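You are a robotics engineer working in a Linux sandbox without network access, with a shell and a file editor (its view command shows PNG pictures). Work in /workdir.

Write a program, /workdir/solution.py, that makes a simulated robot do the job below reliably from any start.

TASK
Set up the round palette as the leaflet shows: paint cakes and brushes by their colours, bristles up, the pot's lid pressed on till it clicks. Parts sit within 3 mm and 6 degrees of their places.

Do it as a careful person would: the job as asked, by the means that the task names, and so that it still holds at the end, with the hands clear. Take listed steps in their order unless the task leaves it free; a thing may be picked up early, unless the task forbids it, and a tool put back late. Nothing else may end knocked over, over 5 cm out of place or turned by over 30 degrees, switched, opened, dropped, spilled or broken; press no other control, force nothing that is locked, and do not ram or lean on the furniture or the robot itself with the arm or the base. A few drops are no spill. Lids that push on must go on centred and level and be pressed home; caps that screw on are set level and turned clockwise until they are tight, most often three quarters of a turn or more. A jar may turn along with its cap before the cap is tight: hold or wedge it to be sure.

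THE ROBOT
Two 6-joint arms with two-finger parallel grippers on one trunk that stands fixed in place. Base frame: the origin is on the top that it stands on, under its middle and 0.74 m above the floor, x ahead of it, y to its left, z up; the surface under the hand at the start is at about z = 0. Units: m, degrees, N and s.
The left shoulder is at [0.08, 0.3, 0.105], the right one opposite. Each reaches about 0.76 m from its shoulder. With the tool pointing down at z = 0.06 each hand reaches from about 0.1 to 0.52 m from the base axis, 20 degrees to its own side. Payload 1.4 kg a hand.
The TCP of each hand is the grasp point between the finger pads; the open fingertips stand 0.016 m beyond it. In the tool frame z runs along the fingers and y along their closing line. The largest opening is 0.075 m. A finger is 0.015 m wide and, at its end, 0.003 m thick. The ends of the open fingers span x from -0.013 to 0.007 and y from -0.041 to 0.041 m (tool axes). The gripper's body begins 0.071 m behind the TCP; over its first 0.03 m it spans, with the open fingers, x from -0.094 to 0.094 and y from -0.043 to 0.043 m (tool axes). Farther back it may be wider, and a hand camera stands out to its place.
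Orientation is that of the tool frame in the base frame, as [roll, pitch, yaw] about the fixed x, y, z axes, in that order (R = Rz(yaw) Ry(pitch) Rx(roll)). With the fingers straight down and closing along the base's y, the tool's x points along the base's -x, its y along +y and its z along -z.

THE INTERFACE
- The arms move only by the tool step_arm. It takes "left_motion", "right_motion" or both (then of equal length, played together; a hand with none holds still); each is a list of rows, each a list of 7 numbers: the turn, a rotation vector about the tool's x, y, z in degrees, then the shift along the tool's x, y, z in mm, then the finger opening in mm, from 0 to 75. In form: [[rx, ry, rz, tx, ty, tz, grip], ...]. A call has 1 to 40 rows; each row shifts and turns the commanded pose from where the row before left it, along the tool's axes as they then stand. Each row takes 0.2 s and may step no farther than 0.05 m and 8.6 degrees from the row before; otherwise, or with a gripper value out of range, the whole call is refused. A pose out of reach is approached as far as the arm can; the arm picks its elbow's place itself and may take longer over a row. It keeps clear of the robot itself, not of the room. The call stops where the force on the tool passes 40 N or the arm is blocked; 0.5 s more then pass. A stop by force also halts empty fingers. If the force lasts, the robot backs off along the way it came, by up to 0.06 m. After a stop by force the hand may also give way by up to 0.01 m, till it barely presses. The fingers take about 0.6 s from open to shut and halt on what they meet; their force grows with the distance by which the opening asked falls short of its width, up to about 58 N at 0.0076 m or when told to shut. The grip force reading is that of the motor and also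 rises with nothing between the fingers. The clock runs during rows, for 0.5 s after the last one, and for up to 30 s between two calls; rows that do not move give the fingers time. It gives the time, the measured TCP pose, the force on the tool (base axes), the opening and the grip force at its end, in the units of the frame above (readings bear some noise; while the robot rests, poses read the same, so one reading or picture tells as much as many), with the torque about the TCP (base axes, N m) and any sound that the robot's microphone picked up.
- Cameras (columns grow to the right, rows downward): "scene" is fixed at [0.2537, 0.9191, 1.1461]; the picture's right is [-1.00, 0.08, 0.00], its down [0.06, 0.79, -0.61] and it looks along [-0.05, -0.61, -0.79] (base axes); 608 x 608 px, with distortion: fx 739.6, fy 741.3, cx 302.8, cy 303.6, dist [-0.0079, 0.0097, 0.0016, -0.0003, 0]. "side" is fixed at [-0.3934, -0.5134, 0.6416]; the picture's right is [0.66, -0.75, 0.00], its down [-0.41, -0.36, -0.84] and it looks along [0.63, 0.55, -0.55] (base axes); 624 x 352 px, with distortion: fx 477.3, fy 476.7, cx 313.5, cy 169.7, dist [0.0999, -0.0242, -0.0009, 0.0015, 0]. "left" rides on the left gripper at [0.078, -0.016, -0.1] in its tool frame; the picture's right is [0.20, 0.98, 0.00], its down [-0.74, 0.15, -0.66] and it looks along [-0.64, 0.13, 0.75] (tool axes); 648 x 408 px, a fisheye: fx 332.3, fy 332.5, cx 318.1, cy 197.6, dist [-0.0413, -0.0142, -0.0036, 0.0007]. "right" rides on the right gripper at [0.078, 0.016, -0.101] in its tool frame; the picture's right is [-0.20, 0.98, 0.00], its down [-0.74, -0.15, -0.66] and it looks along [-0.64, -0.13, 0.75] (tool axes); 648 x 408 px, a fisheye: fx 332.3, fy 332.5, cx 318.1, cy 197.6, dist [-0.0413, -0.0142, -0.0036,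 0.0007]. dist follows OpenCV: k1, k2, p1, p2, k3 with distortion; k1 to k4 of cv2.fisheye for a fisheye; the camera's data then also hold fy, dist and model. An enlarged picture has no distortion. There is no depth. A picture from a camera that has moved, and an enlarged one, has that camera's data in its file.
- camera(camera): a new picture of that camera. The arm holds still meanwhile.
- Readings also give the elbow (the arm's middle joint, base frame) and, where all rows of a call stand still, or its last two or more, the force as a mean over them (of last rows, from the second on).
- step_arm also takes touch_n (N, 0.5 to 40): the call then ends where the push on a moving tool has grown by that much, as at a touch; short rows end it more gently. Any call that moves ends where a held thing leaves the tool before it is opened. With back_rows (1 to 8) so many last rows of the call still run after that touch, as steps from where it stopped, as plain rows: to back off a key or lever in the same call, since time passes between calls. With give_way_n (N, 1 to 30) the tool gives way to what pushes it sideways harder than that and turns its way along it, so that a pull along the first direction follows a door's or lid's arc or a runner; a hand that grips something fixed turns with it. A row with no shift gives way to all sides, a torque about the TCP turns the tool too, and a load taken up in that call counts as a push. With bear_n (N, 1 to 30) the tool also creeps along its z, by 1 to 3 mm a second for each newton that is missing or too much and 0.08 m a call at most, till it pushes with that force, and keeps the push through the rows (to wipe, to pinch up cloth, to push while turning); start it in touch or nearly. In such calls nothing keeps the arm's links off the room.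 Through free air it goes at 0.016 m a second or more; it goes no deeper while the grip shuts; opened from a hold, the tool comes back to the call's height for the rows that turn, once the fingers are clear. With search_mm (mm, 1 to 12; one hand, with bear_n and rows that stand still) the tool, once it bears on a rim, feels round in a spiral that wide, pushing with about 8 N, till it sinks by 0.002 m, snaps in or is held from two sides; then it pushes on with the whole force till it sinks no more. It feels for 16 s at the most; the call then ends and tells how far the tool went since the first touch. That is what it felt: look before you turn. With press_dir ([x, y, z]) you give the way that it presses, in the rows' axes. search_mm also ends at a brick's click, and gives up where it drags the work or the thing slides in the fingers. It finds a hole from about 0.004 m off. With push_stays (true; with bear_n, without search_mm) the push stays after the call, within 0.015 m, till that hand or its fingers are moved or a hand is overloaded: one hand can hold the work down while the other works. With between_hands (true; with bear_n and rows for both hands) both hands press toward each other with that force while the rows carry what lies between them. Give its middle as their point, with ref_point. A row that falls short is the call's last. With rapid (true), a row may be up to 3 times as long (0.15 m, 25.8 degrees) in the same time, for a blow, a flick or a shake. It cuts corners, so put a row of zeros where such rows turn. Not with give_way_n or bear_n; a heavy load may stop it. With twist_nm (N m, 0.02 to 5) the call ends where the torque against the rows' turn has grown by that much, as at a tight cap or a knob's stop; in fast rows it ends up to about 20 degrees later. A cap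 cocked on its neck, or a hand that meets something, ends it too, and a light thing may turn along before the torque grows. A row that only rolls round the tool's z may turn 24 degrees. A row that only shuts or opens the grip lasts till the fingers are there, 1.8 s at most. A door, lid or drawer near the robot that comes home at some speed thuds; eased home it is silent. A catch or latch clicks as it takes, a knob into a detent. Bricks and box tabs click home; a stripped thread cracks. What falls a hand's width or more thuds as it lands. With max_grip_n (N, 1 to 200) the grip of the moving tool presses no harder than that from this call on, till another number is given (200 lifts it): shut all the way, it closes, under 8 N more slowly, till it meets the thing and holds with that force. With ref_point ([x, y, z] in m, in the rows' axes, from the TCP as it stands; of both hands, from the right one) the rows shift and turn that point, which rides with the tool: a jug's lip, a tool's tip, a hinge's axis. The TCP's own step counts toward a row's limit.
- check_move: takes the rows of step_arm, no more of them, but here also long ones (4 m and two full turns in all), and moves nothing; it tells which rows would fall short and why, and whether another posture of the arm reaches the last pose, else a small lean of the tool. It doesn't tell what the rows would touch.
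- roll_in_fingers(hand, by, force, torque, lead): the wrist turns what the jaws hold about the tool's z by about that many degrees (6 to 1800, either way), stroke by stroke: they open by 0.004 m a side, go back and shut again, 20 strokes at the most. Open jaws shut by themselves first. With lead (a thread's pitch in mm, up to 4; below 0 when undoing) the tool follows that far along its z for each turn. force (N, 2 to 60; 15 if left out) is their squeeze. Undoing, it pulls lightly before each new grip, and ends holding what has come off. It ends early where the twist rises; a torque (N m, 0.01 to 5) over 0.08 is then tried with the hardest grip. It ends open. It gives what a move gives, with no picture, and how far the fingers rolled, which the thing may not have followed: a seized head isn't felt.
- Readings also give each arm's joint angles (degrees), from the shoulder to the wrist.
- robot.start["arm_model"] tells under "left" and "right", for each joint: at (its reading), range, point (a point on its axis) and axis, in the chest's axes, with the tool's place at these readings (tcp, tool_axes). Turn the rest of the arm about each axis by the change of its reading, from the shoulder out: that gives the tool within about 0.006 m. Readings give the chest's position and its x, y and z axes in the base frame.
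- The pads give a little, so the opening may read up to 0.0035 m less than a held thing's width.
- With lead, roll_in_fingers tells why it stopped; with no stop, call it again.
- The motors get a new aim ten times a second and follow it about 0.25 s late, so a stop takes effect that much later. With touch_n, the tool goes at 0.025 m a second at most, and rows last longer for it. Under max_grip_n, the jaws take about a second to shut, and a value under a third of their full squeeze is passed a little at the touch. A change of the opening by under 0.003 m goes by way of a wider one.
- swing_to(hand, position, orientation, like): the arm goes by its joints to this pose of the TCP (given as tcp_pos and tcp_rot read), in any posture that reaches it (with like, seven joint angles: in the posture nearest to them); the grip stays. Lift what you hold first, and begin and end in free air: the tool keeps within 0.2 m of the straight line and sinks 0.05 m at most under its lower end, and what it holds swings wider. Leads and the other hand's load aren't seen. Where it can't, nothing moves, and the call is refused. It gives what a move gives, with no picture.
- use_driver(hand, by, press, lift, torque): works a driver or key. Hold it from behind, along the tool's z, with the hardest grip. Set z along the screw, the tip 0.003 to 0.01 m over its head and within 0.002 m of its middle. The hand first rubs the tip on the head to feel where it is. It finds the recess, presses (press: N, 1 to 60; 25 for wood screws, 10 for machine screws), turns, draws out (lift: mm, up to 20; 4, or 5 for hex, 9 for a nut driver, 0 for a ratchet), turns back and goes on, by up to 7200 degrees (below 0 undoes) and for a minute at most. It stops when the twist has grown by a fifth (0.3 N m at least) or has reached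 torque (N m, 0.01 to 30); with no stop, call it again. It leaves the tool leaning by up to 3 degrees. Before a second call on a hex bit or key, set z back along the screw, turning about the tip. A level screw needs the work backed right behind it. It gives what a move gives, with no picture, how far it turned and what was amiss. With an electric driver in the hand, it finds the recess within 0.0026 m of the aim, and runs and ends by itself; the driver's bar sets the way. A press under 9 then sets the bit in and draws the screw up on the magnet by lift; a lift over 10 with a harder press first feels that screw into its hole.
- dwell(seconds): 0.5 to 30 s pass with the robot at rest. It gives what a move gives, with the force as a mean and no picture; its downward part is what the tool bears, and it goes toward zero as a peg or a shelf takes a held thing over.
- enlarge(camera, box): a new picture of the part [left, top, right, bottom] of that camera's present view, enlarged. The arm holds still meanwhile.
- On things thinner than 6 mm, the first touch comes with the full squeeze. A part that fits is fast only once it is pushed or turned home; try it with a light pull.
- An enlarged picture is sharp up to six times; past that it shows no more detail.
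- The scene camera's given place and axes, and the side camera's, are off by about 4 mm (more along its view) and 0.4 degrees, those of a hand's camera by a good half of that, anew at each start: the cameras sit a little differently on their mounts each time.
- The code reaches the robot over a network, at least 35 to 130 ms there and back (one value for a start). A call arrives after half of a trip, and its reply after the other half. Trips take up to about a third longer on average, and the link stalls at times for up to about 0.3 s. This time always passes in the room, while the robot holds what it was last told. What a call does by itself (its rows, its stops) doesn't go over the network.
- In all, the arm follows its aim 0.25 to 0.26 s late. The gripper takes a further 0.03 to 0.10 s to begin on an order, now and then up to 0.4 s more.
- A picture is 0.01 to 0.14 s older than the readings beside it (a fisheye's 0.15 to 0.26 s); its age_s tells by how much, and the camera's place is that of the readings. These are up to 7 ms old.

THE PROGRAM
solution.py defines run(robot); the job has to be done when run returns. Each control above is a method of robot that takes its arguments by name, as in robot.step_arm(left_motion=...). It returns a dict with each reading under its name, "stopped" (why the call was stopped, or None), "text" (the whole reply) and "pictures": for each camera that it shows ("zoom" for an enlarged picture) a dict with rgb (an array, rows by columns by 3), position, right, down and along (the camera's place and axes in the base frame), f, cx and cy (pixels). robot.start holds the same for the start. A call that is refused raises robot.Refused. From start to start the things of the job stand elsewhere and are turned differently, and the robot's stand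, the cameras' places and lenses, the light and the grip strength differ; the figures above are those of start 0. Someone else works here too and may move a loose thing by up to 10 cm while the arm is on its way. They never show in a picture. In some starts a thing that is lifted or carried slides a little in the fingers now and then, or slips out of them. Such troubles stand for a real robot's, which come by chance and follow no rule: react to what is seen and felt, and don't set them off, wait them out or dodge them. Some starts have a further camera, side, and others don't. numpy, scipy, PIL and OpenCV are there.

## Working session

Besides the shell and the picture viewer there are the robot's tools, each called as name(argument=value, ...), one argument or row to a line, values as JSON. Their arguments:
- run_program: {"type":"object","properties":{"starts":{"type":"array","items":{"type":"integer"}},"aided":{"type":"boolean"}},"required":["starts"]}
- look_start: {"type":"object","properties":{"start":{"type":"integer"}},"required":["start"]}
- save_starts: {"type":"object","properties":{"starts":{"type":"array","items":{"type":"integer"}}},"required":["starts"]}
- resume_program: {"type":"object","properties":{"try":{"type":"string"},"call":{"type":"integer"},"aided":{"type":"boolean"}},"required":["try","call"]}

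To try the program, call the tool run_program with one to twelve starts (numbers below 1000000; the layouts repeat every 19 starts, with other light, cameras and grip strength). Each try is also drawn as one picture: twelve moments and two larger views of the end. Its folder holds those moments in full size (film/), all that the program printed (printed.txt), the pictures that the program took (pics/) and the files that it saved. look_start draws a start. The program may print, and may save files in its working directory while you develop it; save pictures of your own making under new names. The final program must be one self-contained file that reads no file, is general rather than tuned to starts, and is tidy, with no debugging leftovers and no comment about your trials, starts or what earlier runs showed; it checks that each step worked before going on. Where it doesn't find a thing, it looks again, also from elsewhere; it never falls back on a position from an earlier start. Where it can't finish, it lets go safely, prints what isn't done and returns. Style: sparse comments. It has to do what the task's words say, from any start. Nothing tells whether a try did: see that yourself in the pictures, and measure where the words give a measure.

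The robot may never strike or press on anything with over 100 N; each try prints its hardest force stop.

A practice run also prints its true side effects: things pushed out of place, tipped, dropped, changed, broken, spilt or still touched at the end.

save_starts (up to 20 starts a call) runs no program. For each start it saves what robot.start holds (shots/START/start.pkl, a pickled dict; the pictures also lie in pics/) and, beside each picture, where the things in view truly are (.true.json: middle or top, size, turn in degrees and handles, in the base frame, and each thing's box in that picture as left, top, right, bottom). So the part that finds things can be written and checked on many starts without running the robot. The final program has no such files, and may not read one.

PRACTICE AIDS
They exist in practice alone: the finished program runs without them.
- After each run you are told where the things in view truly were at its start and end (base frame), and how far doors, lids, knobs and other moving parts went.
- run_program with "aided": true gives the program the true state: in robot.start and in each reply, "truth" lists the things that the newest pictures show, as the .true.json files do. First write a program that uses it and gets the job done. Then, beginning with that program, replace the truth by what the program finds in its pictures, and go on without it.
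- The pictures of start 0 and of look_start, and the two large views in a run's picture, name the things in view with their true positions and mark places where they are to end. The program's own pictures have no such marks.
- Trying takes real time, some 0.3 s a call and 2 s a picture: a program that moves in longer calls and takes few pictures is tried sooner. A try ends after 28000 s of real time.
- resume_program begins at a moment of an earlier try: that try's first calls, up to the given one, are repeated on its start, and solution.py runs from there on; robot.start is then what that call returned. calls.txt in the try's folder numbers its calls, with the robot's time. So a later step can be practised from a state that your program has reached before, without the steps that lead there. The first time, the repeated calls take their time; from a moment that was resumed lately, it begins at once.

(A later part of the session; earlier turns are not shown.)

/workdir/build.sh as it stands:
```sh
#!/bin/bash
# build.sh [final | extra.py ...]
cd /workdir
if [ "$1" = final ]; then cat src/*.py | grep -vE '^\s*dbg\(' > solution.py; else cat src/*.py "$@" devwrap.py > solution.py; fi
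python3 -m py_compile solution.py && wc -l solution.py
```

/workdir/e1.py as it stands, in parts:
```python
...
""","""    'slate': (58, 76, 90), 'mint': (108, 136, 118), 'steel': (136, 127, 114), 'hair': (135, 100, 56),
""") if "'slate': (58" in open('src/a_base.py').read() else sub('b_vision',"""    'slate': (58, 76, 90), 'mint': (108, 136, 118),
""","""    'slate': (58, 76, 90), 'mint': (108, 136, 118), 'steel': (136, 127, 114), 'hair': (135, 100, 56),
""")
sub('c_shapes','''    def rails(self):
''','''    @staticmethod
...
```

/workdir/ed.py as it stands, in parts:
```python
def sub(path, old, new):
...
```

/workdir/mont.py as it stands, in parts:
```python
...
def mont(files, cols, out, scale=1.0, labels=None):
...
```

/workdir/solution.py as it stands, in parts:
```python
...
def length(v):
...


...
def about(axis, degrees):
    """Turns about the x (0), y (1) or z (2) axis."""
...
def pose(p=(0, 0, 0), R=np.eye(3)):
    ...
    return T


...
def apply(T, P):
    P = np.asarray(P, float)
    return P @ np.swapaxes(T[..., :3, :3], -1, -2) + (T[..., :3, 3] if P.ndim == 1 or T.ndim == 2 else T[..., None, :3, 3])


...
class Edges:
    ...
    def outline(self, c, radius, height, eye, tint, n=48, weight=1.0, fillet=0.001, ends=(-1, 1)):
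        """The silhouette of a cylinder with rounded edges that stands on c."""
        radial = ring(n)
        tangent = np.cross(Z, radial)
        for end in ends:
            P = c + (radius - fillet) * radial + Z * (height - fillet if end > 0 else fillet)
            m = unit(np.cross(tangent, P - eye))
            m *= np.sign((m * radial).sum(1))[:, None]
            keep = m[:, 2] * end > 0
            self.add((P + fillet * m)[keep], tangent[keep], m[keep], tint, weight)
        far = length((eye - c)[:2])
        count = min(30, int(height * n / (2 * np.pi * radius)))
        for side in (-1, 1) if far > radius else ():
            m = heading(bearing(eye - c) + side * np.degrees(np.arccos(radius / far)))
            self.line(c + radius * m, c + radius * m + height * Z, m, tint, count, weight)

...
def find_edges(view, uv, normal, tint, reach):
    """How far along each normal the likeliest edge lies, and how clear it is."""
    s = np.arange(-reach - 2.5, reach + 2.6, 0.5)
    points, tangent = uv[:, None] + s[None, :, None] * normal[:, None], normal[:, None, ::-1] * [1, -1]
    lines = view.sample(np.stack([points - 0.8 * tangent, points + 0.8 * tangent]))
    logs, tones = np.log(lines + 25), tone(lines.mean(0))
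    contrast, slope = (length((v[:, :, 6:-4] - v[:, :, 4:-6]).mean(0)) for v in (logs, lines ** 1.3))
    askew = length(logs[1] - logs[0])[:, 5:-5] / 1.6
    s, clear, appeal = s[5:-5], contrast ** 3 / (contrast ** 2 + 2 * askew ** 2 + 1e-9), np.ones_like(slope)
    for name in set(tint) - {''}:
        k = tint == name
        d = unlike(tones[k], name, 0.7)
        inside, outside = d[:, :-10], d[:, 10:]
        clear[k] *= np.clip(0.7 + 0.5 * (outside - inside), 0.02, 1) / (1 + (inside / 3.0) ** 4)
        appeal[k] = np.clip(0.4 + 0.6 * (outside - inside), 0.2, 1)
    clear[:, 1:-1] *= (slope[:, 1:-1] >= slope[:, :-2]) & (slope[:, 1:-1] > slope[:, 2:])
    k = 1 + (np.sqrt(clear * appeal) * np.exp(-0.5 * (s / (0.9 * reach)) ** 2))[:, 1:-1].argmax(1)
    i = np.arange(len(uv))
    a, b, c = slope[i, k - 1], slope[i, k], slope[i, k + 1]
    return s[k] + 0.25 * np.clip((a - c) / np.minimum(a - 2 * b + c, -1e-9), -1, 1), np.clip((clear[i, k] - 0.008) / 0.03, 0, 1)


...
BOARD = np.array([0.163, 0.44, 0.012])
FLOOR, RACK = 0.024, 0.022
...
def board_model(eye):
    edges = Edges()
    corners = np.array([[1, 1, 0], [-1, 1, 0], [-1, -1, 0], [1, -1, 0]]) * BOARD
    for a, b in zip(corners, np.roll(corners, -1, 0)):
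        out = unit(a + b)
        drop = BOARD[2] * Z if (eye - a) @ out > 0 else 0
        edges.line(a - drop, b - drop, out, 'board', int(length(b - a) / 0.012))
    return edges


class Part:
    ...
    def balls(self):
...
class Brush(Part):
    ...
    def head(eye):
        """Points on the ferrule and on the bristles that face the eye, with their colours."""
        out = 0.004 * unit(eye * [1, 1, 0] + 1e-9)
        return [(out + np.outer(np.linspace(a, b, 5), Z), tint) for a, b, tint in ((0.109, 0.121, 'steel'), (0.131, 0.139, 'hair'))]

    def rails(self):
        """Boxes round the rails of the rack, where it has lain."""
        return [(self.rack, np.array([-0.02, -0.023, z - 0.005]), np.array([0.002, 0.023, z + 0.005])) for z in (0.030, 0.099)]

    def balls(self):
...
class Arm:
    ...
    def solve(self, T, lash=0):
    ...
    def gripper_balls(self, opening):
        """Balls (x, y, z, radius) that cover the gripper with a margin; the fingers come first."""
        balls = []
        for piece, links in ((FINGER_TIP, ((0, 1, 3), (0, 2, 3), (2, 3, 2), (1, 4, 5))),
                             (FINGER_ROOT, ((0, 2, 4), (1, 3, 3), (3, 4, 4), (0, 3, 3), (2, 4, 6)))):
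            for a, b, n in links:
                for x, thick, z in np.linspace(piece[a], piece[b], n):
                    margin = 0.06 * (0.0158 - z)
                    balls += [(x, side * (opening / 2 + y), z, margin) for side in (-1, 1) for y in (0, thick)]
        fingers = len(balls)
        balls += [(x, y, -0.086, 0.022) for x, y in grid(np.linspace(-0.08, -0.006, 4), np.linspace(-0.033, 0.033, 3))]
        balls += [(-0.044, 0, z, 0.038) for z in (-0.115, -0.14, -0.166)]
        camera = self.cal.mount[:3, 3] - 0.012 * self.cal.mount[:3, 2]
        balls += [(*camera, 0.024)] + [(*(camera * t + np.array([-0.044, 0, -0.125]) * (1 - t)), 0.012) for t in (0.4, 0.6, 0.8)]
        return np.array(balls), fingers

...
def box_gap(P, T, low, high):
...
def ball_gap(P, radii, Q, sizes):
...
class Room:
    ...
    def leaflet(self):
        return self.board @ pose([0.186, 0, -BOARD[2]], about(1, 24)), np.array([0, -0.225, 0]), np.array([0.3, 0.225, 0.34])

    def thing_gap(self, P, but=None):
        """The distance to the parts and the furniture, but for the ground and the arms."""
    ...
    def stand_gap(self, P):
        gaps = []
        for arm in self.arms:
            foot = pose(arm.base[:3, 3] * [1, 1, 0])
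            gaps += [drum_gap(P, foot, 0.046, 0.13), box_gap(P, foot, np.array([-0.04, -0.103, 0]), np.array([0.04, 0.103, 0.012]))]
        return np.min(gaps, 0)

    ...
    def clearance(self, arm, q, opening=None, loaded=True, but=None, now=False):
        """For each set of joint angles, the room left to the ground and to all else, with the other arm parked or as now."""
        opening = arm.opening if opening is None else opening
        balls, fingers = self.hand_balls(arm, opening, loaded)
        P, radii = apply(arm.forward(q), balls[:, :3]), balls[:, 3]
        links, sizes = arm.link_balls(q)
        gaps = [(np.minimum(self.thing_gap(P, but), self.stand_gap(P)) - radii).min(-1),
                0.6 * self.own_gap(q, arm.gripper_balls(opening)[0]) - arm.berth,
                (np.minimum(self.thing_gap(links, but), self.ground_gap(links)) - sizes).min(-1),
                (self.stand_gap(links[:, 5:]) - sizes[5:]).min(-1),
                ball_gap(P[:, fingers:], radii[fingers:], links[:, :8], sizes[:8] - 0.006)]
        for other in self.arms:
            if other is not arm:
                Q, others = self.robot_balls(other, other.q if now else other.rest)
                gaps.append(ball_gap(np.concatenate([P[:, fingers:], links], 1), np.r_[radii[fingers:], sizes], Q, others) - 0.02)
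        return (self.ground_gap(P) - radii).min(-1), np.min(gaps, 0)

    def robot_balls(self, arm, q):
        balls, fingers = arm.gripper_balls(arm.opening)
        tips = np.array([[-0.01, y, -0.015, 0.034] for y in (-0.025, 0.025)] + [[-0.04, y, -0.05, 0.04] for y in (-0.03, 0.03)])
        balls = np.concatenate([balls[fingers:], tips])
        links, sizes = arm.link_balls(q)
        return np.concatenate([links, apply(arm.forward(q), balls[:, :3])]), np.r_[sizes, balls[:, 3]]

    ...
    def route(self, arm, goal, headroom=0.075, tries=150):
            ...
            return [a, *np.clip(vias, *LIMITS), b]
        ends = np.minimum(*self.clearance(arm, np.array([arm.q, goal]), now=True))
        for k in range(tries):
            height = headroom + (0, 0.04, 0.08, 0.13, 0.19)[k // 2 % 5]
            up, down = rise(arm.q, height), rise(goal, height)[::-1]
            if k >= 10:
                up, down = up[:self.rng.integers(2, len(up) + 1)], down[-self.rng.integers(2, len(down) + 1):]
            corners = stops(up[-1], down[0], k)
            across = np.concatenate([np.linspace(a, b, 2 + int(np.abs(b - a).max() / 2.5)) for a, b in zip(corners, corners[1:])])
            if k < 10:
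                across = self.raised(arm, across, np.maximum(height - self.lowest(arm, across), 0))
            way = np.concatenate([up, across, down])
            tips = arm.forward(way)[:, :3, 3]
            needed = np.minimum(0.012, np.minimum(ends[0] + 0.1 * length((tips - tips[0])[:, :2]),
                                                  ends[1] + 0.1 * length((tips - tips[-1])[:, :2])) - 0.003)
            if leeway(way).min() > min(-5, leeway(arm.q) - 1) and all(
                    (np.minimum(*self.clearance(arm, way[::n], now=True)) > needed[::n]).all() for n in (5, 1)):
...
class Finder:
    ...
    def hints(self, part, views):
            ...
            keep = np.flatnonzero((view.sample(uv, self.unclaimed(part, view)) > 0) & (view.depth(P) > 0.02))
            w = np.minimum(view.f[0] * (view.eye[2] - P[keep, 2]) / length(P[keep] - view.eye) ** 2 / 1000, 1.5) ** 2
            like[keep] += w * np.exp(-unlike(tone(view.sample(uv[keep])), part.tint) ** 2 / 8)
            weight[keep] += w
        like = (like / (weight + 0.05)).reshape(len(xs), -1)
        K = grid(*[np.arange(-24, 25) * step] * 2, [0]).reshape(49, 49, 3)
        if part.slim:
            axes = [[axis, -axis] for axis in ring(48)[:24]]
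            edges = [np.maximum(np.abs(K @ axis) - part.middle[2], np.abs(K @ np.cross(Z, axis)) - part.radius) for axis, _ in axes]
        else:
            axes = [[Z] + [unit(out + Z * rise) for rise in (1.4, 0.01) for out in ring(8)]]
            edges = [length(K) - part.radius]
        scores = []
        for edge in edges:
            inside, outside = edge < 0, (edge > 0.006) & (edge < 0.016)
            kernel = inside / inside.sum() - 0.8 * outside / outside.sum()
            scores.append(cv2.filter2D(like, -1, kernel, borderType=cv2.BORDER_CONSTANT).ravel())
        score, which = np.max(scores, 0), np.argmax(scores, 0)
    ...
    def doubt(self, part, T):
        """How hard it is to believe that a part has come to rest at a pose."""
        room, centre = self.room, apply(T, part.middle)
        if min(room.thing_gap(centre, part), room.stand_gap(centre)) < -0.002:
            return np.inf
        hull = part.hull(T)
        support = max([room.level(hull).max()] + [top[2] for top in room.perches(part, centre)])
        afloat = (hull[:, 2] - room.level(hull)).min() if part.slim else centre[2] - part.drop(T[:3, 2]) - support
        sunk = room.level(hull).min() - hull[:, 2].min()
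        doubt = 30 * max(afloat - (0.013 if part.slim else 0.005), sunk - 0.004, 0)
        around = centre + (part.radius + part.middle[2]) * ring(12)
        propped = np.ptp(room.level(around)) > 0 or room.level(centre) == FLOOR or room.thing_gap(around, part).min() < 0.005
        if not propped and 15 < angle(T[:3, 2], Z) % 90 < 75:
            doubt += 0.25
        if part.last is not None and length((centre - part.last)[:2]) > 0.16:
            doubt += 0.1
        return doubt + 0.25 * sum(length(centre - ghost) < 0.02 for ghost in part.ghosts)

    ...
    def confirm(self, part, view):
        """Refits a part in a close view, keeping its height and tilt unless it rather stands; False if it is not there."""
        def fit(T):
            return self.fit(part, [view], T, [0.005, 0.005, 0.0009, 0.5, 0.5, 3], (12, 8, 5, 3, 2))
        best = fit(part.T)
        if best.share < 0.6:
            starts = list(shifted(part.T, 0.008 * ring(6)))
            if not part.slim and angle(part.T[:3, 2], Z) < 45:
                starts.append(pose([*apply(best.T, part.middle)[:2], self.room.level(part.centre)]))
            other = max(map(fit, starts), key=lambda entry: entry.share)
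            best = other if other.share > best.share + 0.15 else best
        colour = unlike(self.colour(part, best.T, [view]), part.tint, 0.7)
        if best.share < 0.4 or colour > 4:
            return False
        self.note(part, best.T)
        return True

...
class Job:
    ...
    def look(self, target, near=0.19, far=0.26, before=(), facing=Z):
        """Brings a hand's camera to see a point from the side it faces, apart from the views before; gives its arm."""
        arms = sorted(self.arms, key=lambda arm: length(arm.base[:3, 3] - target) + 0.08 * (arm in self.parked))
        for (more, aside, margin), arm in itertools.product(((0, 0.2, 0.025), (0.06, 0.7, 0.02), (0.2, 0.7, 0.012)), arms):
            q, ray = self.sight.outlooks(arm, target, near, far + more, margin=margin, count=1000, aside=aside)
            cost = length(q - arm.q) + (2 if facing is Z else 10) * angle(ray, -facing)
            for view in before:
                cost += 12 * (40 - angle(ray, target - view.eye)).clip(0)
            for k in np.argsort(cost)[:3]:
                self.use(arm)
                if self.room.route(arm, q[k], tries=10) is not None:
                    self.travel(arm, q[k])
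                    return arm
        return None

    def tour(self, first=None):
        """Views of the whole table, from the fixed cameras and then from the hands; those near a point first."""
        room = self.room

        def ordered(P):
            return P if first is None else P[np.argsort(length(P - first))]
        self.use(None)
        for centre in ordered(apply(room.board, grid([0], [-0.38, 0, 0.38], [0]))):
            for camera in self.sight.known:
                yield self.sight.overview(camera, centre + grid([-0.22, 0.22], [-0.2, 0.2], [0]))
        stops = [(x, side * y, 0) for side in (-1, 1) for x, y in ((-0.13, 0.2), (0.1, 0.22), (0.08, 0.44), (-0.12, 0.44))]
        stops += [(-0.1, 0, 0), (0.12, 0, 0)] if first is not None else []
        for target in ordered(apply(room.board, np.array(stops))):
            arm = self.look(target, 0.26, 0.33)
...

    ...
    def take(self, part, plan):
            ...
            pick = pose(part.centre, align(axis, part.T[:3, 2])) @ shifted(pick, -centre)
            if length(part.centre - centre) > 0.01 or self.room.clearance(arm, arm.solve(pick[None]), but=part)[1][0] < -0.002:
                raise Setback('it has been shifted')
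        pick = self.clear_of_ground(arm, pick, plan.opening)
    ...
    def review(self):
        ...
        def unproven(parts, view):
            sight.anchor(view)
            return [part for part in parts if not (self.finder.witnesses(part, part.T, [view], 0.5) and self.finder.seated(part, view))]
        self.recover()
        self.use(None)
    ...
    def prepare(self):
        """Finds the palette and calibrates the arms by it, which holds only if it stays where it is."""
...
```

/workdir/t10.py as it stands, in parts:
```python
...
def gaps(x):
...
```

```bash
cd /workdir; python3 - <<'E'
from ed import *
sub('a_base','''    return P @ np.swapaxes(T[..., :3, :3], -1, -2) + (T[..., :3, 3] if P.ndim == 1 or T.ndim == 2 else T[..., None, :3, 3])
''','''    origin = T[..., :3, 3] if P.ndim == 1 or T.ndim == 2 else T[..., None, :3, 3]
    return P @ np.swapaxes(T[..., :3, :3], -1, -2) + origin
''')
sub('b_vision','''    return s[k] + 0.25 * np.clip((a - c) / np.minimum(a - 2 * b + c, -1e-9), -1, 1), np.clip((clear[i, k] - 0.008) / 0.03, 0, 1)
''','''    peak = s[k] + 0.25 * np.clip((a - c) / np.minimum(a - 2 * b + c, -1e-9), -1, 1)
    return peak, np.clip((clear[i, k] - 0.008) / 0.03, 0, 1)
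''')
sub('c_shapes','''Z), tint) for a, b, tint in ((0.109''','''Z), tint)
                for a, b, tint in ((0.109''')
sub('c_shapes','''z + 0.005])) for z in''','''z + 0.005]))
                for z in''')
sub('d_arm','''        balls += [(*camera, 0.024)] + [(*(camera''','''        balls.append((*camera, 0.024))
        balls += [(*(camera''')
sub('e_room','''        return self.board @ pose([0.186, 0, -BOARD[2]], about(1, 24)), np.array([0, -0.225, 0]), np.array([0.3, 0.225, 0.34])
''','''        foot = self.board @ pose([0.186, 0, -BOARD[2]], about(1, 24))
        return foot, np.array([0, -0.225, 0]), np.array([0.3, 0.225, 0.34])
''')
sub('e_room','''0.046, 0.13), box_gap(''','''0.046, 0.13),
                     box_gap(''')
sub('e_room','''"""For each set of joint angles, the room left to the ground and to all else, with the other arm parked or as now."""''','''"""For each posture, the room left to the ground and to all else, with the other arm parked or as now."""''')
sub('e_room','''                gaps.append(ball_gap(np.concatenate([P[:, fingers:], links], 1), np.r_[radii[fingers:], sizes], Q, others) - 0.02)
''','''                own = np.concatenate([P[:, fingers:], links], 1)
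                gaps.append(ball_gap(own, np.r_[radii[fingers:], sizes], Q, others) - 0.02)
''')
sub('e_room','''(-0.025, 0.025)] + [[''','''(-0.025, 0.025)]
                        + [[''')
sub('e_room','''/ 2.5)) for a, b in zip(corners''','''/ 2.5))
                                     for a, b in zip(corners''')
sub('f_spot','''- part.radius) for axis, _ in axes]''','''- part.radius)
                     for axis, _ in axes]''')
sub('f_spot','''== FLOOR or room.thing_gap(around''','''== FLOOR \\
            or room.thing_gap(around''')
sub('f_spot','''"""Refits a part in a close view, keeping its height and tilt unless it rather stands; False if it is not there."""''','''"""Refits a part in a close view, keeping its height and tilt unless it stands; False if it is not there."""''')
sub('g_job','''        for (more, aside, margin), arm in itertools.product(((0, 0.2, 0.025), (0.06, 0.7, 0.02), (0.2, 0.7, 0.012)), arms):
''','''        allowances = (0, 0.2, 0.025), (0.06, 0.7, 0.02), (0.2, 0.7, 0.012)
        for (more, aside, margin), arm in itertools.product(allowances, arms):
''')
sub('g_job','''for side in (-1, 1) for x, y in ((-0.13''','''for side in (-1, 1)
                 for x, y in ((-0.13''')
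sub('g_job','''            if length(part.centre - centre) > 0.01 or self.room.clearance(arm, arm.solve(pick[None]), but=part)[1][0] < -0.002:
''','''            gap = self.room.clearance(arm, arm.solve(pick[None]), but=part)[1][0]
            if length(part.centre - centre) > 0.01 or gap < -0.002:
''')
sub('g_job','''            return [part for part in parts if not (self.finder.witnesses''','''            return [part for part in parts
                    if not (self.finder.witnesses''')
E
./build.sh final; python3 unused.py; cp -r src old/s019; cp solution.py old/solution_019.py
```

```text
2199 solution.py
def run 2194
arg model eye
122 []
```

run_program(
  starts=[49,50,51,52,53,54,55,56,57,58,59,60],
  aided=false,
)

```text
start 49: the program ran to its end; ended at 1079 s after 568 calls; force stops 0; side effects: none; picture: runs/018_start49/film.png
truly, at the start (base frame, m): paint cake middle [0.315, -0.47, 0.02], turned -96.0 degrees; paint cake middle [0.154, -0.482, 0.008], turned -103.0 degrees; paint cake middle [0.179, -0.375, 0.02], turned 174.0 degrees; paint cake middle [0.177, 0.265, 0.008], turned -12.0 degrees; paint cake middle [0.277, 0.266, 0.015], turned -3.0 degrees; paint cake middle [0.156, -0.015, 0.008], turned -62.0 degrees; paint cake middle [0.303, 0.044, 0.02], turned -170.0 degrees; paint cake middle [0.297, -0.377, 0.02], turned -90.0 degrees; paint cake middle [0.19, 0.057, 0.02], turned -91.0 degrees; paint cake middle [0.134, 0.088, 0.008], turned -14.0 degrees; paint cake middle [0.309, -0.021, 0.02], turned -81.0 degrees; paint cake middle [0.297, 0.128, 0.02], turned -90.0 degrees; round brush middle [0.287, -0.552, 0.028], turned -90.0 degrees; round brush middle [0.287, -0.598, 0.028], turned -90.0 degrees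; round brush middle [0.287, -0.506, 0.028], turned -90.0 degrees; rinsing pot middle [0.382, 0.054, 0.04], turned -134.0 degrees
truly, at the end (base frame, m): paint cake middle [0.291, -0.098, 0.032], turned -166.0 degrees; paint cake middle [0.343, -0.098, 0.032], turned -172.0 degrees; paint cake middle [0.386, -0.123, 0.032], turned -15.0 degrees; paint cake middle [0.411, -0.167, 0.032], turned 117.0 degrees; paint cake middle [0.411, -0.218, 0.032], turned -115.0 degrees; paint cake middle [0.386, -0.261, 0.032], turned -42.0 degrees; paint cake middle [0.343, -0.286, 0.032], turned -49.0 degrees; paint cake middle [0.292, -0.286, 0.032], turned -89.0 degrees; paint cake middle [0.248, -0.261, 0.032], turned -121.0 degrees; paint cake middle [0.222, -0.218, 0.032], turned 97.0 degrees; paint cake middle [0.222, -0.167, 0.032], turned -161.0 degrees; paint cake middle [0.248, -0.122, 0.032], turned -129.0 degrees; round brush middle [0.349, -0.245, 0.099], turned -31.0 degrees; round brush middle [0.316, -0.244, 0.099], turned -28.0 degrees; round brush middle [0.285, -0.244, 0.099], turned -66.0 degrees; rinsing pot middle [0.349, -0.179, 0.052], turned -143.0 degrees
red brush: stopped in row 14 (right hand): the held thing left the tool; the commanded pose is now the measured one
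The palette is set up.

start 50: the program ran to its end; ended at 953 s after 528 calls; force stops 0; side effects: none; picture: runs/018_start50/film.png
truly, at the start (base frame, m): paint cake middle [0.307, -0.328, 0.02], turned -71.0 degrees; paint cake middle [0.211, -0.343, 0.02], turned -21.0 degrees; paint cake middle [0.142, -0.243, 0.008], turned 15.0 degrees; paint cake middle [0.252, 0.308, 0.02], turned 160.0 degrees; paint cake middle [0.326, 0.368, 0.008], turned 1.0 degrees; paint cake middle [0.177, 0.109, 0.02], turned 146.0 degrees; paint cake middle [0.335, 0.134, 0.02], turned -144.0 degrees; paint cake middle [0.297, -0.277, 0.02], turned -90.0 degrees; paint cake middle [0.229, 0.16, 0.02], turned -90.0 degrees; paint cake middle [0.191, 0.225, 0.02], turned 164.0 degrees; paint cake middle [0.273, 0.088, 0.02], turned -176.0 degrees; paint cake middle [0.324, 0.228, 0.02], turned 165.0 degrees; round brush middle [0.287, -0.452, 0.028], turned -90.0 degrees; round brush middle [0.287, -0.498, 0.028], turned -90.0 degrees; round brush middle [0.287, -0.406, 0.028], turned -90.0 degrees; rinsing pot middle [0.477, 0.095, 0.04], turned -164.0 degrees
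truly, at the end (base frame, m): paint cake middle [0.292, 0.003, 0.032], turned 159.0 degrees; paint cake middle [0.342, 0.002, 0.032], turned -161.0 degrees; paint cake middle [0.386, -0.023, 0.032], turned 165.0 degrees; paint cake middle [0.412, -0.067, 0.032], turned -90.0 degrees; paint cake middle [0.412, -0.117, 0.032], turned -139.0 degrees; paint cake middle [0.387, -0.161, 0.032], turned -24.0 degrees; paint cake middle [0.342, -0.187, 0.032], turned -154.0 degrees; paint cake middle [0.291, -0.186, 0.032], turned -130.0 degrees; paint cake middle [0.248, -0.161, 0.032], turned 30.0 degrees; paint cake middle [0.223, -0.117, 0.032], turned -26.0 degrees; paint cake middle [0.222, -0.066, 0.032], turned 4.0 degrees; paint cake middle [0.248, -0.023, 0.032], turned -54.0 degrees; round brush middle [0.349, -0.145, 0.099], turned -26.0 degrees; round brush middle [0.318, -0.144, 0.099], turned -18.0 degrees; round brush middle [0.285, -0.144, 0.099], turned -93.0 degrees; rinsing pot middle [0.349, -0.077, 0.052], turned 175.0 degrees
The palette is set up.

start 51: the program ran to its end; ended at 1102 s after 611 calls; force stops 0; side effects: none; picture: runs/018_start51/film.png
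truly, at the start (base frame, m): paint cake middle [0.295, -0.443, 0.02], turned -90.0 degrees; paint cake middle [0.225, -0.461, 0.02], turned 164.0 degrees; paint cake middle [0.161, -0.39, 0.014], turned -46.0 degrees; paint cake middle [0.231, 0.259, 0.014], turned 38.0 degrees; paint cake middle [0.295, 0.258, 0.014], turned -59.0 degrees; paint cake middle [0.13, 0.0, 0.008], turned 42.0 degrees; paint cake middle [0.31, 0.076, 0.02], turned 149.0 degrees; paint cake middle [0.252, -0.384, 0.02], turned -22.0 degrees; paint cake middle [0.177, 0.086, 0.02], turned 45.0 degrees; paint cake middle [0.132, 0.186, 0.008], turned -9.0 degrees; paint cake middle [0.313, 0.004, 0.02], turned 30.0 degrees; paint cake middle [0.297, 0.128, 0.02], turned -90.0 degrees; round brush middle [0.287, -0.552, 0.028], turned -90.0 degrees; round brush middle [0.287, -0.598, 0.028], turned -90.0 degrees; round brush middle [0.287, -0.506, 0.028], turned -90.0 degrees; rinsing pot middle [0.38, 0.102, 0.04], turned -39.0 degrees
truly, at the end (base frame, m): paint cake middle [0.291, -0.097, 0.032], turned -20.0 degrees; paint cake middle [0.343, -0.098, 0.032], turned 4.0 degrees; paint cake middle [0.386, -0.122, 0.032], turned 79.0 degrees; paint cake middle [0.411, -0.167, 0.032], turned -67.0 degrees; paint cake middle [0.412, -0.217, 0.032], turned -82.0 degrees; paint cake middle [0.386, -0.261, 0.032], turned -8.0 degrees; paint cake middle [0.342, -0.286, 0.032], turned -91.0 degrees; paint cake middle [0.292, -0.286, 0.032], turned -42.0 degrees; paint cake middle [0.248, -0.261, 0.032], turned 16.0 degrees; paint cake middle [0.222, -0.218, 0.032], turned -18.0 degrees; paint cake middle [0.222, -0.167, 0.032], turned 141.0 degrees; paint cake middle [0.248, -0.123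, 0.032], turned -170.0 degrees; round brush middle [0.349, -0.244, 0.099], turned -20.0 degrees; round brush middle [0.317, -0.244, 0.099], turned -20.0 degrees; round brush middle [0.285, -0.244, 0.099], turned -103.0 degrees; rinsing pot middle [0.349, -0.177, 0.052], turned -44.0 degrees
black cake: the hand would meet the arm's base
The palette is set up.

start 52: the program ran to its end; ended at 1071 s after 599 calls; force stops 0; side effects: none; picture: runs/018_start52/film.png
truly, at the start (base frame, m): paint cake middle [0.314, -0.448, 0.02], turned 142.0 degrees; paint cake middle [0.213, -0.449, 0.02], turned 48.0 degrees; paint cake middle [0.129, -0.414, 0.008], turned 139.0 degrees; paint cake middle [0.132, 0.205, 0.008], turned -15.0 degrees; paint cake middle [0.318, 0.232, 0.02], turned 175.0 degrees; paint cake middle [0.177, -0.03, 0.02], turned 179.0 degrees; paint cake middle [0.313, 0.067, 0.02], turned -91.0 degrees; paint cake middle [0.297, -0.377, 0.02], turned -90.0 degrees; paint cake middle [0.223, 0.042, 0.02], turned 120.0 degrees; paint cake middle [0.156, 0.114, 0.015], turned -89.0 degrees; paint cake middle [0.296, -0.005, 0.02], turned -90.0 degrees; paint cake middle [0.304, 0.146, 0.02], turned -180.0 degrees; round brush middle [0.287, -0.552, 0.028], turned -90.0 degrees; round brush middle [0.287, -0.598, 0.028], turned -90.0 degrees; round brush middle [0.287, -0.506, 0.028], turned -90.0 degrees; rinsing pot middle [0.399, 0.064, 0.04], turned 107.0 degrees
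truly, at the end (base frame, m): paint cake middle [0.292, -0.098, 0.032], turned -148.0 degrees; paint cake middle [0.342, -0.098, 0.032], turned -103.0 degrees; paint cake middle [0.386, -0.123, 0.032], turned -101.0 degrees; paint cake middle [0.411, -0.167, 0.032], turned -135.0 degrees; paint cake middle [0.412, -0.218, 0.032], turned -106.0 degrees; paint cake middle [0.386, -0.262, 0.032], turned -141.0 degrees; paint cake middle [0.343, -0.286, 0.032], turned 19.0 degrees; paint cake middle [0.292, -0.286, 0.032], turned -70.0 degrees; paint cake middle [0.248, -0.261, 0.032], turned 100.0 degrees; paint cake middle [0.222, -0.218, 0.032], turned -158.0 degrees; paint cake middle [0.223, -0.167, 0.032], turned -180.0 degrees; paint cake middle [0.248, -0.122, 0.032], turned 141.0 degrees; round brush middle [0.349, -0.244, 0.099], turned -13.0 degrees; round brush middle [0.317, -0.244, 0.099], turned -20.0 degrees; round brush middle [0.286, -0.244, 0.099], turned -94.0 degrees; rinsing pot middle [0.349, -0.177, 0.052], turned 97.0 degrees
black cake: no clear way
black cake: no clear way
red brush: it is not where it was
The palette is set up.

start 53: the program ran to its end; ended at 958 s after 514 calls; force stops 0; side effects: none; picture: runs/018_start53/film.png
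truly, at the start (base frame, m): paint cake middle [0.295, -0.443, 0.02], turned -90.0 degrees; paint cake middle [0.229, -0.443, 0.02], turned -90.0 degrees; paint cake middle [0.226, -0.378, 0.02], turned -90.0 degrees; paint cake middle [0.163, 0.19, 0.015], turned 129.0 degrees; paint cake middle [0.308, 0.219, 0.02], turned 56.0 degrees; paint cake middle [0.189, -0.028, 0.02], turned 35.0 degrees; paint cake middle [0.245, 0.054, 0.02], turned 126.0 degrees; paint cake middle [0.344, -0.42, 0.02], turned -94.0 degrees; paint cake middle [0.178, 0.043, 0.02], turned 7.0 degrees; paint cake middle [0.182, 0.091, 0.02], turned 15.0 degrees; paint cake middle [0.339, -0.001, 0.02], turned 98.0 degrees; paint cake middle [0.254, 0.135, 0.02], turned -95.0 degrees; round brush middle [0.287, -0.552, 0.028], turned -90.0 degrees; round brush middle [0.287, -0.598, 0.028], turned -90.0 degrees; round brush middle [0.287, -0.506, 0.028], turned -90.0 degrees; rinsing pot middle [0.381, 0.058, 0.04], turned -173.0 degrees
truly, at the end (base frame, m): paint cake middle [0.292, -0.098, 0.032], turned -100.0 degrees; paint cake middle [0.342, -0.097, 0.032], turned 121.0 degrees; paint cake middle [0.386, -0.123, 0.032], turned 90.0 degrees; paint cake middle [0.412, -0.167, 0.032], turned 65.0 degrees; paint cake middle [0.412, -0.218, 0.032], turned -65.0 degrees; paint cake middle [0.386, -0.261, 0.032], turned 65.0 degrees; paint cake middle [0.343, -0.287, 0.032], turned 66.0 degrees; paint cake middle [0.292, -0.287, 0.032], turned 106.0 degrees; paint cake middle [0.248, -0.262, 0.032], turned -33.0 degrees; paint cake middle [0.223, -0.218, 0.032], turned -5.0 degrees; paint cake middle [0.222, -0.167, 0.032], turned -172.0 degrees; paint cake middle [0.248, -0.123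, 0.032], turned 55.0 degrees; round brush middle [0.349, -0.244, 0.099], turned -18.0 degrees; round brush middle [0.318, -0.244, 0.099], turned -18.0 degrees; round brush middle [0.285, -0.243, 0.099], turned -108.0 degrees; rinsing pot middle [0.35, -0.179, 0.052], turned 178.0 degrees
The palette is set up.

start 54: the program ran to its end; ended at 989 s after 530 calls; force stops 0; side effects: none; picture: runs/018_start54/film.png
truly, at the start (base frame, m): paint cake middle [0.319, -0.361, 0.02], turned 158.0 degrees; paint cake middle [0.151, -0.347, 0.008], turned 129.0 degrees; paint cake middle [0.222, -0.296, 0.02], turned -143.0 degrees; paint cake middle [0.246, 0.366, 0.008], turned -179.0 degrees; paint cake middle [0.418, 0.316, 0.02], turned 61.0 degrees; paint cake middle [0.198, 0.102, 0.02], turned 53.0 degrees; paint cake middle [0.312, 0.138, 0.02], turned -4.0 degrees; paint cake middle [0.298, -0.254, 0.02], turned 167.0 degrees; paint cake middle [0.229, 0.16, 0.02], turned -90.0 degrees; paint cake middle [0.266, 0.272, 0.02], turned -98.0 degrees; paint cake middle [0.296, 0.095, 0.02], turned -90.0 degrees; paint cake middle [0.332, 0.229, 0.02], turned -148.0 degrees; round brush middle [0.287, -0.452, 0.028], turned -90.0 degrees; round brush middle [0.287, -0.498, 0.028], turned -90.0 degrees; round brush middle [0.287, -0.406, 0.028], turned -90.0 degrees; rinsing pot middle [0.482, 0.094, 0.04], turned -14.0 degrees
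truly, at the end (base frame, m): paint cake middle [0.292, 0.002, 0.032], turned -122.0 degrees; paint cake middle [0.343, 0.003, 0.032], turned -122.0 degrees; paint cake middle [0.387, -0.023, 0.032], turned 47.0 degrees; paint cake middle [0.412, -0.067, 0.032], turned -98.0 degrees; paint cake middle [0.412, -0.117, 0.032], turned 22.0 degrees; paint cake middle [0.386, -0.161, 0.032], turned 83.0 degrees; paint cake middle [0.342, -0.187, 0.032], turned 16.0 degrees; paint cake middle [0.292, -0.187, 0.032], turned 117.0 degrees; paint cake middle [0.248, -0.161, 0.032], turned -107.0 degrees; paint cake middle [0.223, -0.118, 0.032], turned 52.0 degrees; paint cake middle [0.223, -0.067, 0.032], turned 71.0 degrees; paint cake middle [0.248, -0.022, 0.032], turned 162.0 degrees; round brush middle [0.349, -0.144, 0.099], turned -18.0 degrees; round brush middle [0.317, -0.144, 0.099], turned -15.0 degrees; round brush middle [0.285, -0.144, 0.099], turned -83.0 degrees; rinsing pot middle [0.349, -0.078, 0.052], turned -54.0 degrees
orange cake: the fingers did not get round it
The palette is set up.

start 55: the program ran to its end; ended at 1070 s after 554 calls; force stops 0; side effects: none; picture: runs/018_start55/film.png
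truly, at the start (base frame, m): paint cake middle [0.295, -0.343, 0.02], turned -90.0 degrees; paint cake middle [0.229, -0.343, 0.02], turned -90.0 degrees; paint cake middle [0.142, -0.31, 0.008], turned 149.0 degrees; paint cake middle [0.162, 0.266, 0.015], turned -19.0 degrees; paint cake middle [0.266, 0.359, 0.014], turned -14.0 degrees; paint cake middle [0.152, 0.067, 0.008], turned -123.0 degrees; paint cake middle [0.306, 0.154, 0.02], turned -4.0 degrees; paint cake middle [0.297, -0.277, 0.02], turned -90.0 degrees; paint cake middle [0.133, 0.181, 0.008], turned 115.0 degrees; paint cake middle [0.238, 0.242, 0.02], turned -67.0 degrees; paint cake middle [0.296, 0.095, 0.02], turned -90.0 degrees; paint cake middle [0.297, 0.228, 0.02], turned -90.0 degrees; round brush middle [0.287, -0.452, 0.028], turned -90.0 degrees; round brush middle [0.287, -0.498, 0.028], turned -90.0 degrees; round brush middle [0.287, -0.406, 0.028], turned -90.0 degrees; rinsing pot middle [0.403, 0.164, 0.04], turned 52.0 degrees
truly, at the end (base frame, m): paint cake middle [0.292, 0.002, 0.032], turned -29.0 degrees; paint cake middle [0.343, 0.002, 0.032], turned 141.0 degrees; paint cake middle [0.386, -0.023, 0.032], turned -10.0 degrees; paint cake middle [0.411, -0.067, 0.032], turned 175.0 degrees; paint cake middle [0.412, -0.117, 0.032], turned 172.0 degrees; paint cake middle [0.386, -0.161, 0.032], turned -102.0 degrees; paint cake middle [0.342, -0.187, 0.032], turned 26.0 degrees; paint cake middle [0.292, -0.186, 0.032], turned -129.0 degrees; paint cake middle [0.248, -0.161, 0.032], turned 15.0 degrees; paint cake middle [0.222, -0.118, 0.032], turned 93.0 degrees; paint cake middle [0.223, -0.066, 0.032], turned -120.0 degrees; paint cake middle [0.248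, -0.023, 0.032], turned 90.0 degrees; round brush middle [0.349, -0.144, 0.099], turned -29.0 degrees; round brush middle [0.317, -0.144, 0.099], turned -27.0 degrees; round brush middle [0.285, -0.143, 0.099], turned -103.0 degrees; rinsing pot middle [0.349, -0.077, 0.052], turned 23.0 degrees
The palette is set up.

start 56: the program ran to its end; ended at 1002 s after 519 calls; force stops 0; side effects: none; picture: runs/018_start56/film.png
truly, at the start (base frame, m): paint cake middle [0.295, -0.343, 0.02], turned -90.0 degrees; paint cake middle [0.241, -0.325, 0.02], turned 145.0 degrees; paint cake middle [0.238, -0.264, 0.02], turned 138.0 degrees; paint cake middle [0.179, 0.26, 0.02], turned 9.0 degrees; paint cake middle [0.33, 0.319, 0.02], turned -159.0 degrees; paint cake middle [0.226, 0.094, 0.02], turned -90.0 degrees; paint cake middle [0.293, 0.14, 0.02], turned 165.0 degrees; paint cake middle [0.317, -0.255, 0.02], turned -8.0 degrees; paint cake middle [0.152, 0.12, 0.008], turned 179.0 degrees; paint cake middle [0.183, 0.187, 0.02], turned 175.0 degrees; paint cake middle [0.319, 0.073, 0.02], turned 131.0 degrees; paint cake middle [0.297, 0.228, 0.02], turned -90.0 degrees; round brush middle [0.287, -0.452, 0.028], turned -90.0 degrees; round brush middle [0.287, -0.498, 0.028], turned -90.0 degrees; round brush middle [0.287, -0.406, 0.028], turned -90.0 degrees; rinsing pot middle [0.406, 0.171, 0.04], turned 154.0 degrees
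truly, at the end (base frame, m): paint cake middle [0.292, 0.002, 0.032], turned -30.0 degrees; paint cake middle [0.343, 0.002, 0.032], turned -44.0 degrees; paint cake middle [0.387, -0.023, 0.032], turned -152.0 degrees; paint cake middle [0.412, -0.067, 0.032], turned -171.0 degrees; paint cake middle [0.412, -0.117, 0.032], turned 101.0 degrees; paint cake middle [0.386, -0.161, 0.032], turned 100.0 degrees; paint cake middle [0.342, -0.186, 0.032], turned -74.0 degrees; paint cake middle [0.292, -0.186, 0.032], turned 2.0 degrees; paint cake middle [0.247, -0.161, 0.032], turned 139.0 degrees; paint cake middle [0.222, -0.118, 0.032], turned -5.0 degrees; paint cake middle [0.222, -0.067, 0.032], turned -69.0 degrees; paint cake middle [0.248, -0.023, 0.032], turned 50.0 degrees; round brush middle [0.349, -0.144, 0.099], turned -16.0 degrees; round brush middle [0.318, -0.144, 0.099], turned -16.0 degrees; round brush middle [0.285, -0.143, 0.099], turned -104.0 degrees; rinsing pot middle [0.35, -0.078, 0.052], turned 124.0 degrees
The palette is set up.

start 57: the program ran to its end; ended at 1106 s after 605 calls; force stops 0; side effects: none; picture: runs/018_start57/film.png
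truly, at the start (base frame, m): paint cake middle [0.3, -0.258, 0.02], turned 51.0 degrees; paint cake middle [0.154, -0.194, 0.008], turned -7.0 degrees; paint cake middle [0.226, -0.178, 0.02], turned -90.0 degrees; paint cake middle [0.164, 0.434, 0.016], turned 141.0 degrees; paint cake middle [0.281, 0.48, 0.008], turned -66.0 degrees; paint cake middle [0.244, 0.225, 0.02], turned 76.0 degrees; paint cake middle [0.294, 0.263, 0.02], turned -90.0 degrees; paint cake middle [0.327, -0.158, 0.02], turned -55.0 degrees; paint cake middle [0.161, 0.257, 0.014], turned 134.0 degrees; paint cake middle [0.132, 0.371, 0.008], turned 119.0 degrees; paint cake middle [0.294, 0.214, 0.02], turned 104.0 degrees; paint cake middle [0.274, 0.353, 0.02], turned -161.0 degrees; round brush middle [0.287, -0.352, 0.028], turned -90.0 degrees; round brush middle [0.287, -0.398, 0.028], turned -90.0 degrees; round brush middle [0.287, -0.306, 0.028], turned -90.0 degrees; rinsing pot middle [0.433, 0.26, 0.04], turned 26.0 degrees
truly, at the end (base frame, m): paint cake middle [0.291, 0.102, 0.032], turned 101.0 degrees; paint cake middle [0.342, 0.103, 0.032], turned -58.0 degrees; paint cake middle [0.386, 0.077, 0.032], turned 131.0 degrees; paint cake middle [0.411, 0.033, 0.032], turned -128.0 degrees; paint cake middle [0.412, -0.018, 0.032], turned -156.0 degrees; paint cake middle [0.386, -0.061, 0.032], turned 26.0 degrees; paint cake middle [0.342, -0.086, 0.032], turned 100.0 degrees; paint cake middle [0.292, -0.086, 0.032], turned -55.0 degrees; paint cake middle [0.248, -0.061, 0.032], turned 76.0 degrees; paint cake middle [0.223, -0.018, 0.032], turned -121.0 degrees; paint cake middle [0.223, 0.034, 0.032], turned 74.0 degrees; paint cake middle [0.248, 0.078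, 0.032], turned 0.0 degrees; round brush middle [0.349, -0.045, 0.099], turned 0.0 degrees; round brush middle [0.316, -0.044, 0.099], turned -73.0 degrees; round brush middle [0.284, -0.044, 0.099], turned -71.0 degrees; rinsing pot middle [0.348, 0.022, 0.052], turned -164.0 degrees
brown cake: the fingers did not get round it
brown cake: the fingers did not get round it
The palette is set up.

start 58: the program ran to its end; ended at 987 s after 538 calls; force stops 0; side effects: none; picture: runs/018_start58/film.png
truly, at the start (base frame, m): paint cake middle [0.292, -0.46, 0.02], turned -63.0 degrees; paint cake middle [0.161, -0.446, 0.014], turned -66.0 degrees; paint cake middle [0.238, -0.397, 0.02], turned -5.0 degrees; paint cake middle [0.25, 0.279, 0.008], turned -33.0 degrees; paint cake middle [0.28, 0.207, 0.02], turned -44.0 degrees; paint cake middle [0.162, 0.03, 0.015], turned -68.0 degrees; paint cake middle [0.294, 0.063, 0.02], turned -90.0 degrees; paint cake middle [0.297, -0.377, 0.02], turned -90.0 degrees; paint cake middle [0.184, 0.081, 0.02], turned 180.0 degrees; paint cake middle [0.145, 0.167, 0.008], turned -58.0 degrees; paint cake middle [0.296, -0.005, 0.02], turned -90.0 degrees; paint cake middle [0.297, 0.128, 0.02], turned -90.0 degrees; round brush middle [0.287, -0.552, 0.028], turned -90.0 degrees; round brush middle [0.287, -0.598, 0.028], turned -90.0 degrees; round brush middle [0.287, -0.506, 0.028], turned -90.0 degrees; rinsing pot middle [0.389, 0.065, 0.04], turned -57.0 degrees
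truly, at the end (base frame, m): paint cake middle [0.291, -0.097, 0.032], turned 8.0 degrees; paint cake middle [0.342, -0.098, 0.032], turned 80.0 degrees; paint cake middle [0.386, -0.123, 0.032], turned 65.0 degrees; paint cake middle [0.412, -0.167, 0.032], turned -4.0 degrees; paint cake middle [0.411, -0.217, 0.032], turned -55.0 degrees; paint cake middle [0.387, -0.262, 0.032], turned -132.0 degrees; paint cake middle [0.343, -0.286, 0.032], turned 20.0 degrees; paint cake middle [0.292, -0.287, 0.032], turned -90.0 degrees; paint cake middle [0.247, -0.261, 0.032], turned -50.0 degrees; paint cake middle [0.222, -0.217, 0.032], turned 43.0 degrees; paint cake middle [0.222, -0.167, 0.032], turned 179.0 degrees; paint cake middle [0.248, -0.123, 0.032], turned 30.0 degrees; round brush middle [0.349, -0.243, 0.099], turned -27.0 degrees; round brush middle [0.318, -0.244, 0.099], turned -27.0 degrees; round brush middle [0.285, -0.244, 0.099], turned -110.0 degrees; rinsing pot middle [0.349, -0.179, 0.052], turned -65.0 degrees
The palette is set up.

start 59: the program ran to its end; ended at 1030 s after 559 calls; force stops 0; side effects: none; picture: runs/018_start59/film.png
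truly, at the start (base frame, m): paint cake middle [0.295, -0.443, 0.02], turned -90.0 degrees; paint cake middle [0.161, -0.445, 0.014], turned 75.0 degrees; paint cake middle [0.243, -0.426, 0.02], turned -105.0 degrees; paint cake middle [0.209, 0.179, 0.02], turned 88.0 degrees; paint cake middle [0.289, 0.222, 0.02], turned -149.0 degrees; paint cake middle [0.126, -0.044, 0.008], turned -154.0 degrees; paint cake middle [0.313, 0.065, 0.02], turned 170.0 degrees; paint cake middle [0.341, -0.425, 0.02], turned -177.0 degrees; paint cake middle [0.141, 0.054, 0.008], turned -59.0 degrees; paint cake middle [0.178, 0.121, 0.02], turned -178.0 degrees; paint cake middle [0.272, -0.016, 0.02], turned -96.0 degrees; paint cake middle [0.307, 0.116, 0.02], turned -73.0 degrees; round brush middle [0.287, -0.552, 0.028], turned -90.0 degrees; round brush middle [0.287, -0.598, 0.028], turned -90.0 degrees; round brush middle [0.287, -0.506, 0.028], turned -90.0 degrees; rinsing pot middle [0.377, 0.039, 0.04], turned 29.0 degrees
truly, at the end (base frame, m): paint cake middle [0.291, -0.097, 0.032], turned -111.0 degrees; paint cake middle [0.343, -0.098, 0.032], turned -158.0 degrees; paint cake middle [0.386, -0.123, 0.032], turned 4.0 degrees; paint cake middle [0.411, -0.167, 0.032], turned 28.0 degrees; paint cake middle [0.412, -0.218, 0.032], turned -180.0 degrees; paint cake middle [0.386, -0.261, 0.032], turned 166.0 degrees; paint cake middle [0.343, -0.286, 0.032], turned -41.0 degrees; paint cake middle [0.292, -0.287, 0.032], turned 23.0 degrees; paint cake middle [0.248, -0.261, 0.032], turned -99.0 degrees; paint cake middle [0.222, -0.218, 0.032], turned -59.0 degrees; paint cake middle [0.222, -0.167, 0.032], turned 174.0 degrees; paint cake middle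 [0.248, -0.122, 0.032], turned -113.0 degrees; round brush middle [0.349, -0.244, 0.099], turned -31.0 degrees; round brush middle [0.317, -0.244, 0.099], turned -20.0 degrees; round brush middle [0.285, -0.244, 0.099], turned -112.0 degrees; rinsing pot middle [0.349, -0.178, 0.052], turned 17.0 degrees
pot: it has been moved
The palette is set up.

start 60: the program ran to its end; ended at 1008 s after 540 calls; force stops 0; side effects: none; picture: runs/018_start60/film.png
truly, at the start (base frame, m): paint cake middle [0.305, -0.227, 0.02], turned 102.0 degrees; paint cake middle [0.183, -0.264, 0.02], turned 71.0 degrees; paint cake middle [0.138, -0.169, 0.008], turned 35.0 degrees; paint cake middle [0.192, 0.414, 0.02], turned -80.0 degrees; paint cake middle [0.277, 0.458, 0.015], turned -55.0 degrees; paint cake middle [0.226, 0.194, 0.02], turned -90.0 degrees; paint cake middle [0.294, 0.263, 0.02], turned -90.0 degrees; paint cake middle [0.297, -0.177, 0.02], turned -90.0 degrees; paint cake middle [0.245, 0.279, 0.02], turned 30.0 degrees; paint cake middle [0.161, 0.348, 0.014], turned 134.0 degrees; paint cake middle [0.296, 0.195, 0.02], turned -90.0 degrees; paint cake middle [0.333, 0.348, 0.02], turned -174.0 degrees; round brush middle [0.287, -0.352, 0.028], turned -90.0 degrees; round brush middle [0.287, -0.398, 0.028], turned -90.0 degrees; round brush middle [0.287, -0.306, 0.028], turned -90.0 degrees; rinsing pot middle [0.396, 0.247, 0.04], turned 126.0 degrees
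truly, at the end (base frame, m): paint cake middle [0.292, 0.102, 0.032], turned 2.0 degrees; paint cake middle [0.342, 0.102, 0.032], turned 31.0 degrees; paint cake middle [0.386, 0.077, 0.032], turned 55.0 degrees; paint cake middle [0.412, 0.033, 0.032], turned 60.0 degrees; paint cake middle [0.412, -0.018, 0.032], turned 118.0 degrees; paint cake middle [0.386, -0.061, 0.032], turned -120.0 degrees; paint cake middle [0.343, -0.086, 0.032], turned -150.0 degrees; paint cake middle [0.291, -0.086, 0.032], turned -90.0 degrees; paint cake middle [0.248, -0.061, 0.032], turned -160.0 degrees; paint cake middle [0.222, -0.017, 0.032], turned 102.0 degrees; paint cake middle [0.222, 0.034, 0.032], turned -100.0 degrees; paint cake middle [0.248, 0.077, 0.032], turned -54.0 degrees; round brush middle [0.349, -0.045, 0.099], turned 2.0 degrees; round brush middle [0.317, -0.044, 0.099], turned -71.0 degrees; round brush middle [0.285, -0.044, 0.099], turned -83.0 degrees; rinsing pot middle [0.349, 0.021, 0.052], turned -54.0 degrees
The palette is set up.
```

```bash
cd /workdir; ls runs/018_start49 runs/018_start49/film; tail -3 runs/018_start49/calls.txt; cat mont.py; python3 - <<'E'
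import glob,json,os,cv2,numpy as np
from mont import mont
ims=[]
for k in range(49,61):
    fs=sorted(glob.glob(f'runs/018_start{k}/pics/*.png'),key=lambda f:int(os.path.basename(f).split('_')[0]))
    z=[f for f in fs[-8:] if 'zoom' in f and cv2.imread(f).shape[0]>420] or fs
    im=cv2.imread(z[-1]); print(k,z[-1],im.shape,len(fs))
    im=cv2.resize(im,(int(im.shape[1]*440/im.shape[0]),440),interpolation=cv2.INTER_AREA)[:,:440]
    cv2.putText(im,str(k),(40,24),0,.8,(255,255,255),2); ims.append(im)
mont(ims,4,'v/a.png',1.0)
E
```

```text
runs/018_start49:
calls.txt
film
film.png
pics
printed.txt
solution.py

runs/018_start49/film:
00_0s.png
01_34s.png
02_64s.png
03_109s.png
04_147s.png
05_250s.png
06_325s.png
07_460s.png
08_579s.png
09_794s.png
10_932s.png
11_1079s.png
566 1075.8 s step_arm
567 1075.9 s camera
568 1079.1 s step_arm
import sys, cv2, numpy as np
def mont(files, cols, out, scale=1.0, labels=None):
    ims=[cv2.imread(f) if isinstance(f,str) else f for f in files]
    ims=[cv2.resize(i,None,fx=scale,fy=scale,interpolation=cv2.INTER_CUBIC if scale>1 else cv2.INTER_AREA) for i in ims]
    h=max(i.shape[0] for i in ims); w=max(i.shape[1] for i in ims)
    rows=(len(ims)+cols-1)//cols
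    M=np.zeros((rows*h,cols*w,3),np.uint8)
    for k,i in enumerate(ims):
        r,c=divmod(k,cols); M[r*h:r*h+i.shape[0],c*w:c*w+i.shape[1]]=i
        t=labels[k] if labels else (files[k][-28:] if isinstance(files[k],str) else str(k))
        cv2.putText(M,t,(c*w+3,r*h+14),0,0.45,(0,255,255),1)
    cv2.imwrite(out,M)
if __name__=='__main__':
    mont(sys.argv[4:],int(sys.argv[2]),sys.argv[1],float(sys.argv[3]))
49 runs/018_start49/pics/614_zoom.png (608, 608, 3) 215
50 runs/018_start50/pics/574_zoom.png (608, 608, 3) 206
51 runs/018_start51/pics/652_zoom.png (608, 608, 3) 232
52 runs/018_start52/pics/645_zoom.png (608, 608, 3) 233
53 runs/018_start53/pics/558_zoom.png (608, 608, 3) 192
54 runs/018_start54/pics/575_zoom.png (608, 608, 3) 201
55 runs/018_start55/pics/594_zoom.png (608, 608, 3) 209
56 runs/018_start56/pics/556_zoom.png (648, 648, 3) 196
57 runs/018_start57/pics/636_zoom.png (648, 648, 3) 233
58 runs/018_start58/pics/582_zoom.png (608, 608, 3) 211
59 runs/018_start59/pics/604_zoom.png (608, 608, 3) 218
60 runs/018_start60/pics/584_zoom.png (608, 608, 3) 214
```

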